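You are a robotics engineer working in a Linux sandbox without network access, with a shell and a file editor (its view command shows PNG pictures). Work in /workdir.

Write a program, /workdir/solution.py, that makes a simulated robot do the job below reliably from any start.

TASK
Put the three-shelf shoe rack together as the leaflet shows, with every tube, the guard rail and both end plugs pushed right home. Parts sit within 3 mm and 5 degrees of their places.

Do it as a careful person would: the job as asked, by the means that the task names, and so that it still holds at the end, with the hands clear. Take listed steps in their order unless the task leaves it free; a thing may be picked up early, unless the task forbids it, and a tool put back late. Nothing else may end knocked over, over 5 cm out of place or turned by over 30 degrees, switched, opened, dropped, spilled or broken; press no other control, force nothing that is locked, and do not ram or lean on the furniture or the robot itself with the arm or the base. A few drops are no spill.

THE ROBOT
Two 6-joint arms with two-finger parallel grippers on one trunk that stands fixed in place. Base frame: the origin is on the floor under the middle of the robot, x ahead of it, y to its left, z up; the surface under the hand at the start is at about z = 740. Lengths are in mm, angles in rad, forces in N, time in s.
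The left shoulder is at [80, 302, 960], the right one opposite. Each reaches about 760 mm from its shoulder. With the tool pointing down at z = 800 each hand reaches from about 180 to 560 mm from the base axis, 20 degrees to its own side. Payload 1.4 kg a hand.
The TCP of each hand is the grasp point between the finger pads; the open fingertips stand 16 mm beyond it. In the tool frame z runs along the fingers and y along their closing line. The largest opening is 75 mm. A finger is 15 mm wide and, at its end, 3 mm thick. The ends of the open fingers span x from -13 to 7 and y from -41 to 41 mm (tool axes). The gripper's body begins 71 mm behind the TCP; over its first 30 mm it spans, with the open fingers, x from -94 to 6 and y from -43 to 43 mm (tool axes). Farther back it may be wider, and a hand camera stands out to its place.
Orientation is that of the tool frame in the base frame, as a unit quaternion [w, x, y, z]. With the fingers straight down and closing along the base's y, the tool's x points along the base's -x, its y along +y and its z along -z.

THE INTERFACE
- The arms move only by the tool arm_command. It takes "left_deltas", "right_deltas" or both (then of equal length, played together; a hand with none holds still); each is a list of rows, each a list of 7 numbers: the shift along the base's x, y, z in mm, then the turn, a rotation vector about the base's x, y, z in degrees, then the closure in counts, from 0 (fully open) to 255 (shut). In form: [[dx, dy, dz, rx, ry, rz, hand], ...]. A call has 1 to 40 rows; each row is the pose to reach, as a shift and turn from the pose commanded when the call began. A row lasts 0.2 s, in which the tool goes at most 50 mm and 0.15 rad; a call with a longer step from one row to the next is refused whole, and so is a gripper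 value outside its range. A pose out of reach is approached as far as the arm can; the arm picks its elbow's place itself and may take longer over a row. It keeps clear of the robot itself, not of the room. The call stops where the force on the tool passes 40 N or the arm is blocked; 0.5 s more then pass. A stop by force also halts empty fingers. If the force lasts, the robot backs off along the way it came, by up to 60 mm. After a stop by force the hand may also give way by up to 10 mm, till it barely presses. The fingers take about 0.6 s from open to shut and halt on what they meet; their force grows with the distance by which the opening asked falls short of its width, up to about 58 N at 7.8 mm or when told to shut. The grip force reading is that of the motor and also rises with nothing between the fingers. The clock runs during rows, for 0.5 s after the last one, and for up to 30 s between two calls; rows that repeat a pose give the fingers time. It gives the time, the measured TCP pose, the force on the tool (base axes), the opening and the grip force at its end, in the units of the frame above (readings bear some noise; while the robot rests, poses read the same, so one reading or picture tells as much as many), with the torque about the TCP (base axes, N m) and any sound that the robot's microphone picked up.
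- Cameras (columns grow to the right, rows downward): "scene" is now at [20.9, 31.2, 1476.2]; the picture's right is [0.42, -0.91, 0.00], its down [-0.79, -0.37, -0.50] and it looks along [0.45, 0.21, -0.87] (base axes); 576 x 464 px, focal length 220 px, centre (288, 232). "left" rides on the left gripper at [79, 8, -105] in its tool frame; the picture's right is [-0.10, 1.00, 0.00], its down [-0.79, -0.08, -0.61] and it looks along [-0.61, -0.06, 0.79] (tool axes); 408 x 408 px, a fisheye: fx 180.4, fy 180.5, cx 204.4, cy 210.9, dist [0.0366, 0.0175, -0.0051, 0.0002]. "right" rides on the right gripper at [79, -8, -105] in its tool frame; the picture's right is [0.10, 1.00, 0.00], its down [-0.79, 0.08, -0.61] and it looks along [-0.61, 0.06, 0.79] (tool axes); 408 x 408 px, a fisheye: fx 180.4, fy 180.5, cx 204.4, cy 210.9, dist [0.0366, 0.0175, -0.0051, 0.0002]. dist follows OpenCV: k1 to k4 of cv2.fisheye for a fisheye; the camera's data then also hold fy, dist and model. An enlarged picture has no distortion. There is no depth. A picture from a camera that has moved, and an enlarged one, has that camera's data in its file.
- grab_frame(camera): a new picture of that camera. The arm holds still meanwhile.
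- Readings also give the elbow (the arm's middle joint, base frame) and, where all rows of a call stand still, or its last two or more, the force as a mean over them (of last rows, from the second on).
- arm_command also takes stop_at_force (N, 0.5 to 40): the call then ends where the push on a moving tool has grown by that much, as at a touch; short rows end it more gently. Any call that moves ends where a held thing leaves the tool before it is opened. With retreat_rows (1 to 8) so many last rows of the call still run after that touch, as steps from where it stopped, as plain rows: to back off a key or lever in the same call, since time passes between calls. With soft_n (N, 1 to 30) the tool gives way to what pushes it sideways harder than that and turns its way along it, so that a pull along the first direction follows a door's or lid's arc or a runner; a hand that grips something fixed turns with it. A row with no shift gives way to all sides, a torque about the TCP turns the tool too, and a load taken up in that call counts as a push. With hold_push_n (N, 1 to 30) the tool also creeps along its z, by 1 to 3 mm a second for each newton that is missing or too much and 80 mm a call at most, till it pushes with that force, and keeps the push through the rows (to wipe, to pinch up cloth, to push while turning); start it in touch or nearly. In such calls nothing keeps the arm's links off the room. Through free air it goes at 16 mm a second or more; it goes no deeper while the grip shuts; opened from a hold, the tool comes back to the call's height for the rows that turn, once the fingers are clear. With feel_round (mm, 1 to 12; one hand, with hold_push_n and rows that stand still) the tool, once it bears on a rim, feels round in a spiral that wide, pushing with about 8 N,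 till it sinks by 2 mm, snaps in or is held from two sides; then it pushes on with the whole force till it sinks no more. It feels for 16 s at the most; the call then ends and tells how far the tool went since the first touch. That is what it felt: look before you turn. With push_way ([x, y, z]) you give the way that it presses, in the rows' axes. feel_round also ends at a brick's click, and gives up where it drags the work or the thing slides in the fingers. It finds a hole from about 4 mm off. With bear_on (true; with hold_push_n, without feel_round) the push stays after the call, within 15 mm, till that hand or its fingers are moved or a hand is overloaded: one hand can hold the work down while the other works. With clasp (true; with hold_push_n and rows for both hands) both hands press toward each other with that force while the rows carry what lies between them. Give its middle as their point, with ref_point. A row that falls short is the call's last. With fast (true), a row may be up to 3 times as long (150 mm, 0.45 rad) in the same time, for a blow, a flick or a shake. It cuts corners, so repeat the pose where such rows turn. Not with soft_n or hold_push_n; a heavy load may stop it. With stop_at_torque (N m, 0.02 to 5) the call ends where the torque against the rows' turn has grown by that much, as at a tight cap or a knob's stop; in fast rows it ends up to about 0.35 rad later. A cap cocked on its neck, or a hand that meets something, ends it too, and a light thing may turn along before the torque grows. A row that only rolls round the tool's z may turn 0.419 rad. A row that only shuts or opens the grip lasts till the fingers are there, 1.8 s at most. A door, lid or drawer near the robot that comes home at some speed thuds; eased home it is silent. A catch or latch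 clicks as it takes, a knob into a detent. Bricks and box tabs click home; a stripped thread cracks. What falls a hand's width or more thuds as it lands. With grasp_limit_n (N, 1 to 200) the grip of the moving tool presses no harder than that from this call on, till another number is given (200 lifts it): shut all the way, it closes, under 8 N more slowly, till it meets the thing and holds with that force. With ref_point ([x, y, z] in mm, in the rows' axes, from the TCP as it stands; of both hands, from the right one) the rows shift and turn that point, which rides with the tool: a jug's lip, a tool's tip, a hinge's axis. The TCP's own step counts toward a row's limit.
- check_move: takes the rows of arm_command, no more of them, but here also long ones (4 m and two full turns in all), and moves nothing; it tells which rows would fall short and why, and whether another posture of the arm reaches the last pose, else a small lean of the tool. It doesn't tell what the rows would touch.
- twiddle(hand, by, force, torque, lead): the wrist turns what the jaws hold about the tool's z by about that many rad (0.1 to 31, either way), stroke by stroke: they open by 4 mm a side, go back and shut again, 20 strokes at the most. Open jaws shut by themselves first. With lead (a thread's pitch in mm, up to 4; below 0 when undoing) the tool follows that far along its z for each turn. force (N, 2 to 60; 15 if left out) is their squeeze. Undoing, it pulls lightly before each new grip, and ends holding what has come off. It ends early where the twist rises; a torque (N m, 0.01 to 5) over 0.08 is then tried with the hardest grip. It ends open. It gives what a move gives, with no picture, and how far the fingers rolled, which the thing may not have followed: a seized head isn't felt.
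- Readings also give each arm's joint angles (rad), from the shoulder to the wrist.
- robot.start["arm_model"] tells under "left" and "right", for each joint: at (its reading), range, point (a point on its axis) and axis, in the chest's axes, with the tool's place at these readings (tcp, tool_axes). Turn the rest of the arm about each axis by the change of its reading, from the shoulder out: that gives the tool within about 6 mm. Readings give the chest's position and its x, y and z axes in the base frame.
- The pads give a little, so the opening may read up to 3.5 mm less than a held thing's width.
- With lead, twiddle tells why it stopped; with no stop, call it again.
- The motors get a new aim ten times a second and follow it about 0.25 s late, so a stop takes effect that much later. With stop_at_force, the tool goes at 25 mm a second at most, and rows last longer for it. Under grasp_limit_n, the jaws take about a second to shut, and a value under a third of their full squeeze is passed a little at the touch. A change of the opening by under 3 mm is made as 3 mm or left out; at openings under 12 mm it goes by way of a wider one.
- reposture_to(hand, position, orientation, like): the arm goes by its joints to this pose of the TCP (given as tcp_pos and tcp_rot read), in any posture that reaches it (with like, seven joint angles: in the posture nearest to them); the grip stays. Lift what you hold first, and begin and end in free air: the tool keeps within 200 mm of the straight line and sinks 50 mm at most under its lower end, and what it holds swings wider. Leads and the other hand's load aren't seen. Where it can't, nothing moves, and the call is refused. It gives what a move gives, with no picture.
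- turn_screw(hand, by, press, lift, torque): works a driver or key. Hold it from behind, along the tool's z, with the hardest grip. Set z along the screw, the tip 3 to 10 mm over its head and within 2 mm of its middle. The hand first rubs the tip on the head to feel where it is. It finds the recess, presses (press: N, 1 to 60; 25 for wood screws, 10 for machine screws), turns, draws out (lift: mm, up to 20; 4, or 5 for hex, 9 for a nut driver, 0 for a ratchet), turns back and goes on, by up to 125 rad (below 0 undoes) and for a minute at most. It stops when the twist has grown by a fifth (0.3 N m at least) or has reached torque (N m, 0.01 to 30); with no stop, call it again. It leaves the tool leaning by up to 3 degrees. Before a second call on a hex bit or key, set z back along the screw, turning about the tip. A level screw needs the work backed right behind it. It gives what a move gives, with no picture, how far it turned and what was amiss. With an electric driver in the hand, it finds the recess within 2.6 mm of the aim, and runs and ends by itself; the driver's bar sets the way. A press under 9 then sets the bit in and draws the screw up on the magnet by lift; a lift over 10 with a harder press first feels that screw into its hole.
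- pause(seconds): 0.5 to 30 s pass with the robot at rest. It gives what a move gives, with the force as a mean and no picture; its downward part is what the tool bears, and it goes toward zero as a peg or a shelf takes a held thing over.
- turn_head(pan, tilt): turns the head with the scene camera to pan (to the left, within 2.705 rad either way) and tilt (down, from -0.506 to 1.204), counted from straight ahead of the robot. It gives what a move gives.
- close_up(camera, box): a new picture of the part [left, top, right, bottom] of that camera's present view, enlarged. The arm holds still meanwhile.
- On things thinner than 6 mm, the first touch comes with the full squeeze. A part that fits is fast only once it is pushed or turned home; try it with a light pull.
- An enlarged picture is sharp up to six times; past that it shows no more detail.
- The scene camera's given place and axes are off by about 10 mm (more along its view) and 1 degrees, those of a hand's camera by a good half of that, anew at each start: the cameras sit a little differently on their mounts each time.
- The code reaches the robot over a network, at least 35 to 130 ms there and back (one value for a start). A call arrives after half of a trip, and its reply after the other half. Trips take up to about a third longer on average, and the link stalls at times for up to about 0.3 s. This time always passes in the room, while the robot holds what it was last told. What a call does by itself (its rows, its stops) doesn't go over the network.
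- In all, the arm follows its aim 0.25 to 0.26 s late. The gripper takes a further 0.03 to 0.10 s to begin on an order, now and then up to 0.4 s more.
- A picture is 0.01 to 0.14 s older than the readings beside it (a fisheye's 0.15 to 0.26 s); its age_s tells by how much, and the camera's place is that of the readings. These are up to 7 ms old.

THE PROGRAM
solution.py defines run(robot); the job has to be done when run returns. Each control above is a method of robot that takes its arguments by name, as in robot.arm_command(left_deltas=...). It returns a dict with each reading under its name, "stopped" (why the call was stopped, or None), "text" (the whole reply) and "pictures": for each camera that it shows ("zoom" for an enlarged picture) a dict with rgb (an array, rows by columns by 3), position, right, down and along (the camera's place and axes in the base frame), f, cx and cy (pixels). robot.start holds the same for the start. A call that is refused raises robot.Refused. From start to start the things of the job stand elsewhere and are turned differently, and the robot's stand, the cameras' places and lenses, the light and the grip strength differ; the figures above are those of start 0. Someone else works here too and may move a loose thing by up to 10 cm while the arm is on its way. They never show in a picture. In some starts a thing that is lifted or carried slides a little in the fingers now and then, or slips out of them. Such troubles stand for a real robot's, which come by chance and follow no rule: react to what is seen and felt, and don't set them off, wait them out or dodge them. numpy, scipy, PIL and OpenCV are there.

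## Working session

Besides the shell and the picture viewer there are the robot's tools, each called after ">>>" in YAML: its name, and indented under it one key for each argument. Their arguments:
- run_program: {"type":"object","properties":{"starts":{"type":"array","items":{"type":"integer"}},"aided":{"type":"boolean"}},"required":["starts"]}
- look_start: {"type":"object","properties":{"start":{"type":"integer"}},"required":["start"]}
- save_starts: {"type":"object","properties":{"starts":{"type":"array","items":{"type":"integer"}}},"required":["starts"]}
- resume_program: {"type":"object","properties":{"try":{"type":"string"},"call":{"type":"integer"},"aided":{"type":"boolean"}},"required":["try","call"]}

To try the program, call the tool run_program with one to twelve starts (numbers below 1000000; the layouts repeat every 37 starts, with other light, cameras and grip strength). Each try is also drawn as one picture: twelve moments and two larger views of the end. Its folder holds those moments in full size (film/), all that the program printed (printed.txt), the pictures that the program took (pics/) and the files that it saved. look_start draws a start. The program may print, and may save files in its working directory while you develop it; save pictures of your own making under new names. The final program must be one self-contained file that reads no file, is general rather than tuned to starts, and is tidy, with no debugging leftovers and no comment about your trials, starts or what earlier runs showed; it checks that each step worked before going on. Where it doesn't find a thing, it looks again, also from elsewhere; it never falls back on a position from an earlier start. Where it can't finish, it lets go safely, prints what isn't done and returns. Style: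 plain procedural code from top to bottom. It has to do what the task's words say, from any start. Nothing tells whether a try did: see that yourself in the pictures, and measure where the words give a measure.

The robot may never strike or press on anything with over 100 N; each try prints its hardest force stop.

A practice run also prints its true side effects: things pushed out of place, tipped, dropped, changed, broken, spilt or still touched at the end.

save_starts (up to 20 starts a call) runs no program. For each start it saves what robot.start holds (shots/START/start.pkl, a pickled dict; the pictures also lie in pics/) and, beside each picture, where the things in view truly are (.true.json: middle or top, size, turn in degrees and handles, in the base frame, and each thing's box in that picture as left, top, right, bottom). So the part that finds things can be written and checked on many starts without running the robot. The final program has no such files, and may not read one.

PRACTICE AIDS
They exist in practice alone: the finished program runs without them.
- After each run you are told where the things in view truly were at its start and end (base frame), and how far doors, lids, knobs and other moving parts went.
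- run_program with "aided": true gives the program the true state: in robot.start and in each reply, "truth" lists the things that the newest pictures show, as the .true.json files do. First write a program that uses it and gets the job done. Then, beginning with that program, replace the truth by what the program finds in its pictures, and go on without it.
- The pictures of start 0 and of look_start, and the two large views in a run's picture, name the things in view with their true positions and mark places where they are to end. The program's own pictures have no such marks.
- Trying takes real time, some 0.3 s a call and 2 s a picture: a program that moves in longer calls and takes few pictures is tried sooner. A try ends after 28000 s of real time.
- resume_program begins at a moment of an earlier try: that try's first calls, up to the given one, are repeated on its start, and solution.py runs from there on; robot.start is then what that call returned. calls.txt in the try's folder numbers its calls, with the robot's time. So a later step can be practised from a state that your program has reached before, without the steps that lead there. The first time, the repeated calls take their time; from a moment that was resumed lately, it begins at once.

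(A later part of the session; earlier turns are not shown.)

```bash
cd /workdir && ls && wc -l src/*.py && cat src/core.py
```

```text
build.py
cal1.py
cal2.py
cal3.py
cal4.py
cal5.py
cal6.py
e1.py
e10.py
e11.py
e12.py
e13.py
e14.py
e15.py
e16.py
e17.py
e18.py
e19.py
e2.py
e20.py
e21.py
e22.py
e23.py
e24.py
e25.py
e3.py
e4.py
e5.py
e6.py
e7.py
e8.py
e9.py
kin.py
lib0.py
mont.py
o2.py
off.py
pics
runs
shots
solution.py
src
src_bak_040
src_bak_041
src_bak_044
start0
tmp
tr.sh
vis.py
   245 src/core.py
    85 src/dev.py
   334 src/move.py
   323 src/parts.py
   280 src/see.py
   124 src/shelves.py
  1193 src/steps.py
  2584 total
import itertools

import cv2
import numpy as np
from scipy.sparse.csgraph import dijkstra
from scipy.spatial.distance import cdist
from scipy.spatial.transform import Rotation

# Lengths are in mm. Poses are 4x4 matrices in the table frame, which is the
# base frame as the scene camera sees it, levelled on the shelves.
JOINTS = [0, 1, 3, 4, 5, 6]
UP = np.array([0.0, 0.0, 1.0])
FULL_OPEN = 75.0
OTHER = dict(left='right', right='left')

S = {}


class Failed(Exception):
    """Something did not go as planned."""


# ---------------------------------------------------------------- geometry

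def turn(v):
    return cv2.Rodrigues(np.array(v, float))[0]


def turn_vector(R):
    return Rotation.from_matrix(R).as_rotvec()


def rigid(R=np.eye(3), p=(0, 0, 0)):
    T = np.eye(4)
    T[:3, :3], T[:3, 3] = R, p
    return T


def shift(x=0.0, y=0.0, z=0.0):
    return rigid(p=(x, y, z))


def flat(x, y, z, yaw):
    return rigid(turn([0, 0, yaw]), (x, y, z))


def inv(T):
    return rigid(T[:3, :3].T, -T[:3, :3].T @ T[:3, 3])


def put(T, P):
    return np.asarray(P, float) @ T[:3, :3].T + T[:3, 3]


def nudge(x):
    return rigid(turn(x[3:6]), x[:3])


def twist(T):
    return np.r_[T[:3, 3], turn_vector(T[:3, :3])]


def about(point, v):
    R = turn(v)
    return rigid(R, point - R @ point)


def unit(v):
    return np.asarray(v, float) / np.linalg.norm(v)


def yaw_of(T):
    return np.arctan2(T[1, 0], T[0, 0])


def tool(p, yaw, pitch, roll=0.0):
    """Tool pose with the fingers heading `yaw`, dipping by `pitch` (degrees)."""
    a, b = np.radians([yaw, pitch])
    z = np.array([np.cos(b) * np.cos(a), np.cos(b) * np.sin(a), -np.sin(b)])
    y = np.array([-np.sin(a), np.cos(a), 0.0])
    return rigid(np.c_[np.cross(y, z), y, z] @ turn([0, 0, np.radians(roll)]), p)


def blend(A, B, s):
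    R = turn(s * turn_vector(B[:3, :3] @ A[:3, :3].T)) @ A[:3, :3]
    return rigid(R, A[:3, 3] + s * (B[:3, 3] - A[:3, 3]))


def gap_between(A, B):
    return np.r_[B[:3, 3] - A[:3, 3], turn_vector(B[:3, :3] @ A[:3, :3].T)]


# ---------------------------------------------------------------- the arms
# Each arm carries an error model that is learned from its camera's pictures:
# joint offsets, sag, play, a passing joint error, its foot and its camera mount.

OFFSET, SAG, PLAY, PASSING, FOOT, MOUNT = (slice(6 * k, 6 * k + 6) for k in range(6))
STIFFNESS = np.array([80.0, 80.0, 80.0, 10.0, 10.0, 10.0])
PASSING_SIZE = np.radians([0.05, 0.06, 0.08, 0.12, 0.12, 0.12])


def start_arm(hand):
    model = S['robot'].start['arm_model'][hand]
    size = np.r_[np.radians([1, 1, 1.5, 2, 2, 2, 0, 0.04, 0.08, 0.4, 0.4, 0.4, 0.08, 0, 0, 0, 0.06, 0.03]),
                 PASSING_SIZE, 12, 12, 6, np.radians([0.5, 0.5, 1]), 6, 6, 6, np.radians([0.5, 0.5, 0.5])]
    arm = dict(axis=np.array([unit(model['axis'][k]) for k in JOINTS]),
               point=np.array(model['point'])[JOINTS] + S['robot'].start['chest position'],
               at=np.array(model['at'])[JOINTS], range=np.array(model['range'])[JOINTS],
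               tcp=rigid(Rotation.from_matrix(np.array(model['tool_axes']).T).as_matrix(),
                         np.add(model['tcp'], S['robot'].start['chest position'])),
               x=np.zeros(36), cov=np.diag(size ** 2), way=np.zeros(6), closure=0, q=None, held=None)
    arm['x'][PLAY] = np.radians([-0.07, 0, 0, 0, -0.05, -0.02])
    arm['lengths'] = arm_lengths(arm)
    S[hand] = arm
    read_arm(hand, S['robot'].start)
    arm['command'] = chain(hand, arm['q'])[0]
    arm['mount'] = inv(arm['command']) @ camera_pose(S['robot'].start['pictures'][hand])


def arm_lengths(arm):
    foot, shoulder, elbow, wrist, yaw_point, roll_point = arm['point']
    upper, fore = elbow - shoulder, wrist - elbow
    bend = arm['at'][2] - np.arccos(unit(upper) @ unit(fore))
    link = np.linalg.norm(np.cross(yaw_point - wrist, arm['axis'][4]))
    centre = put(inv(arm['tcp']), yaw_point + arm['axis'][4] * ((roll_point - yaw_point) @ arm['axis'][4]))
    sense = np.sign(arm['axis'][4] @ np.cross(arm['axis'][3], arm['tcp'][:3, 2]))
    return (np.linalg.norm(upper), np.linalg.norm(fore), link, -centre[2], -centre[0],
            np.linalg.norm((shoulder - foot)[:2]), bend, sense)


def chain(hand, q):
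    """Nominal tool pose, and every joint's axis and a point on it."""
    arm, T, axes, points = S[hand], np.eye(4), [], []
    for axis, point, angle in zip(arm['axis'], arm['point'], q - arm['at']):
        axes.append(T[:3, :3] @ axis)
        points.append(put(T, point))
        T = T @ about(point, axis * angle)
    return T @ arm['tcp'], np.array(axes), np.array(points)


def jacobian(T, axes, points):
    return np.c_[np.cross(axes, T[:3, 3] - points), axes].T


def own_weight(T, axes, points):
    """Rough torque of gravity on every joint (N m)."""
    centres = np.vstack([points[0], (points[1:4] + points[2:5]) / 2, points[5], put(T, [-40, 0, -90])])
    weights = 9.8e-3 * np.array([0, 1.4, 1.0, 0.45, 0.4, 0.6])
    return np.array([axes[j] @ np.cross(weights[j:] @ (centres[j:] - points[j]), -UP) for j in range(6)])


def true_chain(hand, q):
    arm = S[hand]
    x = arm['x']
    load = own_weight(*chain(hand, q)) - [0, 7, 5.5, 1, 0, 0]
    T, axes, points = chain(hand, q + x[OFFSET] + x[SAG] * load + x[PLAY] * arm['way'] + x[PASSING])
    foot = shift(*x[FOOT][:3]) @ about(arm['point'][0], x[FOOT][3:])
    return foot @ T, axes @ foot[:3, :3].T, put(foot, points), load


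def read_arm(hand, reply):
    arm = S[hand]
    q = np.array(reply[hand + '_joint angles'])[JOINTS]
    T, axes, points = chain(hand, q)
    J = jacobian(T, axes, points)[:3]
    q = q + J.T @ np.linalg.solve(J @ J.T + 400 ** 2 * np.eye(3), reply[hand + '_tcp_pos'] - T[:3, 3])
    if arm['q'] is not None:
        step = q - arm['q']
        step *= np.abs(step) > 0.0008
        arm['way'] = np.clip(arm['way'] + step / 0.0015, -1, 1)
        keep = np.ones(36)
        keep[PASSING] = np.exp(-np.abs(step).max() / 0.25)
        arm['x'] *= keep
        arm['cov'] *= np.outer(keep, keep)
        arm['cov'][PASSING, PASSING] += np.diag((1 - keep[PASSING] ** 2 + 0.01) * PASSING_SIZE ** 2)
    arm.update(q=q, gap=reply[hand + '_finger_gap'], force=np.array(reply[hand + '_contact_force']))


def where(hand):
    """Best guess of the tool's true pose."""
    return true_chain(hand, S[hand]['q'])[0]


def camera_of(hand):
    return where(hand) @ S[hand]['mount'] @ nudge(S[hand]['x'][MOUNT])


def camera_slopes(hand):
    """How the camera's pose, in its own axes, follows the arm's error model."""
    arm, C = S[hand], camera_of(hand)
    _, axes, points, load = true_chain(hand, arm['q'])
    own = np.kron(np.eye(2), C[:3, :3].T)
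    J = own @ jacobian(C, axes, points)
    foot = own @ np.c_[np.eye(6)[:, :3], jacobian(C, np.eye(3), arm['point'][[0, 0, 0]])]
    return np.c_[J, J * load, J * arm['way'], J, foot, np.eye(6)]


def learn_arm(hand, seen, spread):
    """Kalman update of the error model from a camera pose that was measured."""
    arm, H = S[hand], camera_slopes(hand)
    K = arm['cov'] @ H.T @ np.linalg.inv(H @ arm['cov'] @ H.T + spread)
    arm['x'] = arm['x'] + K @ twist(inv(camera_of(hand)) @ seen)
    arm['cov'] = arm['cov'] - K @ H @ arm['cov']
    arm['cov'] = (arm['cov'] + arm['cov'].T) / 2


def bearing(hand, p):
    """Direction of a point from the arm's foot (degrees)."""
    d = np.asarray(p)[:2] - S[hand]['point'][0][:2]
    return np.degrees(np.arctan2(d[1], d[0]))


def posture(hand, T):
    """Joint readings for a nominal tool pose, and how far they are from their limits (rad)."""
    arm = S[hand]
    upper, fore, link, hand_length, aside, shoulder_out, bend, sense = arm['lengths']
    wrist = put(T, [-aside, 0, -hand_length])
    heading = np.radians(bearing(hand, wrist))
    out, across = np.array([np.cos(heading), np.sin(heading), 0]), np.array([-np.sin(heading), np.cos(heading), 0])
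    z = T[:3, 2]
    dip = np.arctan2(-z[2], z @ out) + np.pi / 2
    reach = np.array([np.linalg.norm((wrist - arm['point'][0])[:2]) - shoulder_out, wrist[2] - arm['point'][1][2]])
    reach -= link * np.array([np.sin(dip), np.cos(dip)])
    cosine = (reach @ reach - upper ** 2 - fore ** 2) / (2 * upper * fore)
    elbow = np.arccos(np.clip(cosine, -1, 1))
    shoulder = np.arctan2(*reach) - np.arctan2(fore * np.sin(elbow), upper + fore * np.cos(elbow))
    q = np.array([heading * arm['axis'][0][2], shoulder, elbow + bend, dip - shoulder - elbow - bend,
                  np.arccos(sense * z @ across), np.arctan2(sense * across @ T[:3, 0], across @ T[:3, 1])])
    return q, min((q - arm['range'][:, 0]).min(), (arm['range'][:, 1] - q).min(), 1.3 * (0.97 - cosine))


def joints_for(hand, target, rounds=4):
    """Joint readings that bring the true tool to `target`, and their margin."""
    T = target
    for _ in range(rounds):
        q, margin = posture(hand, T)
        T = chain(hand, q)[0] @ inv(true_chain(hand, q)[0]) @ target
    return q, margin


def reach(hand, target):
    q, margin = joints_for(hand, target)
    if margin < -0.03:
        raise Failed(f'the {hand} hand cannot reach {np.round(target[:3, 3])}')
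    return q
```

```bash
cd /workdir && cat src/move.py
```

```text
# ---------------------------------------------------------------- moving
# The joints are soft, so every row leads the wanted posture by what friction
# and the held weight will take away again.

FRICTION = np.array([2.0, 0.0, 2.5, 2.5, 4.0, 4.0]) / 1000


def call(name, **arguments):
    try:
        reply = getattr(S['robot'], name)(**arguments)
    except S['robot'].Refused as refusal:
        raise Failed(f'{name} was refused: {refusal}')
    record(name, arguments, reply)  # DEV
    if 'left_tcp_pos' in reply:
        for hand in ('left', 'right'):
            read_arm(hand, reply)
    return reply


def play(hand, poses, **options):
    """Send the arm through poses, given as it reads them. Says whether it got through."""
    arm = S[hand]
    for first in range(0, len(poses), 40):
        part = poses[first:first + 40]
        steps = [gap_between(arm['command'], T) for T in part]
        rows = [[*map(float, s[:3]), *map(float, np.degrees(s[3:])), arm['closure']] for s in steps]
        reply = call('arm_command', **{hand + '_deltas': rows}, **options)
        short = reply['stopped'] or 'out of reach' in reply['text']
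        arm['command'] = chain(hand, arm['q'])[0] if short else part[-1]
        if arm['held'] and (arm['gap'] < 4 or 'left the tool' in str(reply['stopped'])):
            arm['held'] = None
            raise Failed(f'a part slipped out of the {hand} hand')
        if short:
            return False
    return True


def give(hand, q, force, point):
    """How far the joints yield to the reaction of a force (N) that acts at a point of the tool."""
    T, axes, points = chain(hand, q)
    return jacobian(T @ shift(*point), axes, points)[:3].T @ force / 1000 / STIFFNESS


def drag(hand, q):
    """Each joint's lag from friction, and its sag under what the hand holds."""
    held = S[hand]['held']
    friction = FRICTION + [0, 0.65e-3 * abs(own_weight(*chain(hand, q))[1]) + 1e-4, 0, 0, 0, 0]
    return friction, give(hand, q, held['weight'] * UP, held['centre']) if held else 0 * q


def follow(hand, path, touch=False, rest=1):
    """Take the joints along a list of postures. With `touch`, the way may end against something."""
    arm, last = S[hand], S[hand]['q']
    friction, sag = drag(hand, last)
    lead = posture(hand, arm['command'])[0] - last - sag
    way = np.clip(lead / friction, -1, 1)
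    strain = lead - way * friction
    rows = []
    for k, q in enumerate(path):
        friction, sag = drag(hand, q)
        way, last = np.clip(way + (q - last) / 0.0006, -1, 1), q
        rows.append(q + friction * way + sag + strain * max(0, 1 - (k + 1) / min(len(path), 4)))
    through = play(hand, [chain(hand, q)[0] for q in rows + rows[-1:] * rest])
    if through and not touch:
        arm['command'] = chain(hand, arm['q'] + rows[-1] - last)[0]
    miss = gap_between(chain(hand, last)[0], chain(hand, arm['q'])[0])  # DEV
    DEV['log'][-1]['miss'] = miss  # DEV
    if np.linalg.norm(miss[:3]) > 4 and not touch: note('  missed by', hand, miss[:3], np.degrees(miss[3:]))  # DEV
    return through


def paced(hand, path, pace):
    """Postures along path(0..1), eased at both ends, with the tool going at most `pace` mm a row."""
    s = np.linspace(0, 1, 25)
    poses = [chain(hand, path(v))[0] for v in s]
    steps = np.array([gap_between(A, B) for A, B in zip(poses, poses[1:])])
    cost = np.maximum(np.linalg.norm(steps[:, :3], axis=1), 320 * np.linalg.norm(steps[:, 3:], axis=1)) / pace
    done = np.r_[0, np.cumsum(cost + 1e-9)]
    count = int(np.ceil(done[-1]))
    share = np.cumsum(np.convolve(np.ones(count), np.ones(min(count, 3))))
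    return [path(v) for v in np.interp(share / share[-1] * done[-1], done, s)]


def line(hand, target, pace=25.0, touch=False, rest=1):
    """Straight move of the true tool to `target`."""
    first, last = chain(hand, S[hand]['q'])[0], chain(hand, reach(hand, target))[0]
    return follow(hand, paced(hand, lambda s: posture(hand, blend(first, last, s))[0], pace), touch, rest)


def swing(hand, postures, pace=35.0):
    """Move by the joints through some postures."""
    corners = [S[hand]['q'], *postures]
    path = sum((paced(hand, lambda s: a + s * (b - a), pace) for a, b in zip(corners, corners[1:])), [])
    if not follow(hand, path) and np.abs(S[hand]['q'] - corners[-1]).max() > 0.06:
        raise Failed(f'the {hand} arm was stopped on its way')


def settle(hand, target, point=(0, 0, 0), within=(0.8, 2.0), tries=4, pace=12.0):
    """Work against friction till `point` of the tool is where `target` has it."""
    for _ in range(tries):
        now = where(hand)
        error = put(target, point) - put(now, point)
        upright = np.linalg.norm(gap_between(now, target)[3:]) < 0.012
        if np.linalg.norm(error[:2]) < within[0] and abs(error[2]) < within[1] and upright:
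            break
        line(hand, shift(*(0.85 * error)) @ now if upright else blend(now, target, 0.9), min(pace, 0.5 + np.linalg.norm(error) / 2))
    return put(target, point) - put(where(hand), point)


def press(hand, force, point=(0, 0, 0), hold=3):
    """One push with so many newtons from where the tool stands, eased off again within the call."""
    q = S[hand]['q']
    first, rest = posture(hand, S[hand]['command'])[0], q + drag(hand, q)[1]
    last = rest + give(hand, q, force, point)
    grow = paced(hand, lambda s: first + s * (last - first), 25.0)
    fall = paced(hand, lambda s: last + s * (rest - last), 30.0)
    return play(hand, [chain(hand, p)[0] for p in grow + grow[-1:] * hold + fall + fall[-1:] * 2])


def fingers(hand, opening, rows=3):
    S[hand]['closure'] = int(round(255 * (1 - opening / FULL_OPEN)))
    play(hand, [S[hand]['command']] * rows)
    return S[hand]['gap']


# ---------------------------------------------------------------- keeping clear
# Things are boxes in S['boxes']; the arm, and what it holds, is a set of balls.

FINGER_BALLS = np.array([[-3, 1, 8, 8], [-7, 2, -10, 10], [-14, 4, -30, 14], [-14, 12, -55, 18], [-50, 12, -58, 18]])
BODY_BALLS = np.array([[-22, 16, -92, 30], [-22, -16, -92, 30], [-66, 16, -92, 30], [-66, -16, -92, 30],
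                       [-44, 0, -140, 38], [-44, 0, -190, 45]])
WRIST = np.array([-44, 0, -166.0])
CAMERA_BALLS = np.array([[84, 8, -112, 18], [58, 8, -126, 10], [35, 8, -135, 10], [12, 8, -143, 10]])
OWN_BODY = dict(plate=(inv(shift(0, 0, 430)), np.array([161, 465, 430])),
                left=(inv(shift(55, 300, 900)), np.array([67, 55, 108])),
                right=(inv(shift(55, -300, 900)), np.array([67, 55, 108])))
NOTHING = np.zeros((1, 3)), np.zeros(1)
FIRST_FOREARM_BALL, FIRST_BODY_BALL = 4, 11
FIRST_FINGER_BALL = FIRST_BODY_BALL + len(BODY_BALLS) + len(CAMERA_BALLS)
FIRST_LOAD_BALL = FIRST_FINGER_BALL + 2 * len(FINGER_BALLS)


def box(name, T, half):
    S['boxes'][name] = inv(T), np.array(half, float)


def block(name, low, high):
    box(name, shift(*np.add(low, high) / 2), np.subtract(high, low) / 2)


def balls(hand, q, gap, held):
    T, _, points, _ = true_chain(hand, q)
    finger = FINGER_BALLS + [0, gap / 2, 0, 0]
    own = np.vstack([BODY_BALLS, CAMERA_BALLS * [1, 1 if hand == 'left' else -1, 1, 1], finger, finger * [1, -1, 1, 1]]
                    + ([held['balls']] if held else []))
    motor = points[4] + 22 * unit(points[4] - put(T, WRIST))
    links = np.vstack([np.linspace(points[1], points[2], 4, endpoint=False), np.linspace(points[2], points[3], 6), motor])
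    return np.vstack([links, put(T, own[:, :3])]), np.r_[np.full(len(links), 44.0), own[:, 3]]


def distances(points, boxes=None):
    """Distance of every point (columns) from every box (rows); negative inside."""
    frames, halves = map(np.array, zip(*(boxes or S['boxes']).values()))
    out = np.abs(points @ frames[:, :3, :3].transpose(0, 2, 1) + frames[:, None, :3, 3]) - halves[:, None]
    return np.linalg.norm(np.maximum(out, 0), axis=2) + np.minimum(out.max(2), 0)


def present_balls(hand):
    arm = S[hand]
    if arm.get('balls for') is not arm['q']:
        arm['balls for'], arm['balls'] = arm['q'], balls(hand, arm['q'], arm['gap'], arm['held'])
    return arm['balls']


def clearance(hand, q, gap, held=None, skip=(), other=None):
    """Least distance of the arm from things and from the robot. Fingers and load may touch those in `skip`."""
    centres, radii = balls(hand, q, gap, held)
    places, sizes = other or present_balls(OTHER[hand])
    apart = np.vstack([distances(centres), (cdist(places, centres) - sizes[:, None]).min(0)]) - radii
    apart[[name in skip for name in (*S['boxes'], 'other arm')], FIRST_FINGER_BALL:] = np.inf
    S['nearest'] = (*S['boxes'], 'other arm')[apart.min(1).argmin()], apart.min(0).argmin()  # DEV
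    as_read = centres + put(chain(hand, q)[0], BODY_BALLS[0, :3]) - centres[FIRST_BODY_BALL]
    trunk = (distances(as_read, OWN_BODY) - radii)[:, FIRST_FOREARM_BALL:]
    carried = cdist(centres[:FIRST_BODY_BALL], centres[FIRST_LOAD_BALL:]) - radii[FIRST_LOAD_BALL:] - radii[0]
    if 2 * trunk.min() < apart.min(): S['nearest'] = 'own', trunk.min(0).argmin() + 4  # DEV
    return min(apart.min(), 2 * trunk.min(), carried.min(initial=np.inf))


def detours(hand, q):
    """Postures above this one, and nearer to the arm's foot or farther from it."""
    T = chain(hand, q)[0]
    inward = unit((S[hand]['point'][0] - T[:3, 3]) * [1, 1, 0])
    found = [posture(hand, shift(*(up * UP + back * inward)) @ T) for up in (0, 40, 90, 160, 240, 320) for back in (0, 70, 150, 240, -90)]
    return [p for p, margin in found[1:] if margin > 0.02]


def strays(hand, start, goal, count):
    """Postures scattered round the straight way between two others."""
    chance, found = S['chance'], []
    for _ in range(8 * count):
        q = start + chance.uniform(-0.1, 1.1) * (goal - start) + chance.normal(size=6) * chance.uniform(0.05, 0.35)
        again, margin = posture(hand, chain(hand, q)[0])
        if len(found) < count and margin > 0.02 and np.abs(again - q).max() < 0.05:
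            found.append(q)
    return found


def route(hand, goal, room=22.0):
    """Short way to a posture that keeps `room` clear, or as nearly so as can be found."""
    arm = S[hand]
    ends = [arm['q'], goal]

    def free(q):
        return clearance(hand, q, arm['gap'], arm['held'])

    at_ends = [free(q) for q in ends]

    def shortfall(q):
        return min(room, *[c - 1 + 0.12 * np.linalg.norm((q - end) * 400) for c, end in zip(at_ends, ends)]) - free(q)

    def leg_shortfall(a, b, steps):
        worst = 1.0
        for s in sorted(np.linspace(0, 1, steps)[1:-1], key=lambda s: (2.5 * s + 0.25) % 0.5):
            worst = max(worst, shortfall(a + s * (b - a)))
            if worst > room - 6:
                return np.inf
        return worst - 1

    nodes, checked = list(ends), {}
    for more in (lambda: [], lambda: detours(hand, ends[0]) + detours(hand, goal), lambda: strays(hand, *ends, 120)):
        nodes += [q for q in more() if shortfall(q) < 4]
        lengths = cdist(*[np.array(nodes) * [500, 500, 400, 200, 200, 100]] * 2)
        cost = lengths + 60
        for (a, b), worst in checked.items():
            cost[a, b] = cost[b, a] = cost[a, b] + 60 * worst
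        for _ in range(900):
            total, before = dijkstra(cost, indices=1, return_predecessors=True)
            way = [0]
            while np.isfinite(total[0]) and way[-1] != 1:
                way.append(before[way[-1]])
            legs = [tuple(sorted(leg)) for leg in zip(way, way[1:])]
            unknown = [leg for leg in sorted(legs) if leg not in checked]
            if not unknown:
                break
            a, b = unknown[0]
            checked[a, b] = leg_shortfall(nodes[a], nodes[b], int(lengths[a, b] / 22) + 3)
            cost[a, b] = cost[b, a] = cost[a, b] + 60 * checked[a, b]
        if legs and not unknown and (len(nodes) > 90 or sum(checked[leg] for leg in legs) < 2):
            break
    if not legs or unknown:
        raise Failed(f'the {hand} arm finds no free way')
    if len(legs) > 3 or sum(checked[leg] for leg in legs) > 2: note('  tight route', [round(checked[leg]) for leg in legs], len(nodes), len(checked), round(total[0]), np.array(at_ends))  # DEV
    return [nodes[k] for k in way[1:]]


def travel(hand, target, pace=35.0):
    swing(hand, route(hand, reach(hand, target)), pace)


def ease(hand, poses, gap, held=None, skip=(), least=-9.0, other=None):
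    """1 if the poses lie well within reach and clear of things, 0 if one is at a limit or touches."""
    worst = 1.0
    for T in poses:
        q, margin = joints_for(hand, T, 2)
        worst = min(worst, margin / 0.12)
        if worst > least:
            worst = min(worst, clearance(hand, q, gap, held, skip, other) / 18)
        if worst <= least:
            break
    return worst


def easiest(options, rate, least=-9.0):
    """The option with the best rate(option, least) less its cost, and that worth. Options are (cost, option)."""
    best = None
    for cost, option in sorted(options, key=lambda o: o[0]):
        if 1 - cost <= least:
            break
        worth = rate(option, least + cost) - cost
        if worth > least:
            best, least = option, worth
    return best, least


def load(pose, weight, centre, balls, rests=()):
    """What the hand holds: the part's pose in the tool frame, its weight, its balls, and poses to leave it at."""
    return dict(pose=pose, weight=weight, centre=put(pose, centre), balls=np.c_[put(pose, balls[:, :3]), balls[:, 3]],
                own=(weight, centre, balls), rests=rests)


def take_up(hand, T, part, rests=None):
    """Note that the hand now holds the part that stood at T."""
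    S[hand]['held'] = load(inv(where(hand)) @ T, *part, rests or [T])
    map_things()


def held_at(hand):
    return where(hand) @ S[hand]['held']['pose']


def seen_held(hand, T):
    """Note where the held part was seen."""
    held = S[hand]['held']
    S[hand]['held'] = load(inv(where(hand)) @ T, *held['own'], held['rests'])


def tool_for(hand, T):
    """Tool pose that puts the held part at T."""
    return T @ inv(S[hand]['held']['pose'])


def in_sight(hand, G, point, skip=()):
    """1 if the hand's camera has a good view of a point with the tool at G, 0 if it barely shows."""
    C = G @ S[hand]['mount'] @ nudge(S[hand]['x'][MOUNT])
    aside = np.degrees(np.arccos(unit(put(inv(C), point))[2]))
    apart = distances(np.linspace(C[:3, 3], point, 30)[2:-4])[[name not in skip for name in S['boxes']]]
    return min(1, (62 - aside) / 5, (apart.min() - 3) / 8)


def draw_away(hand, way, pace):
    """Straight along `way`, by as much of it as the arm can reach."""
    ways = [s * way for s in np.linspace(0, 1, 11)[1:] if joints_for(hand, shift(*s * way) @ where(hand), 2)[1] > 0.02]
    if ways:
        line(hand, shift(*ways[-1]) @ where(hand), pace)


def rise(hand, by, pace):
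    draw_away(hand, by * UP, pace)


def back_off(hand, by=45.0, pace=15.0):
    draw_away(hand, -by * where(hand)[:3, 2], pace)
```

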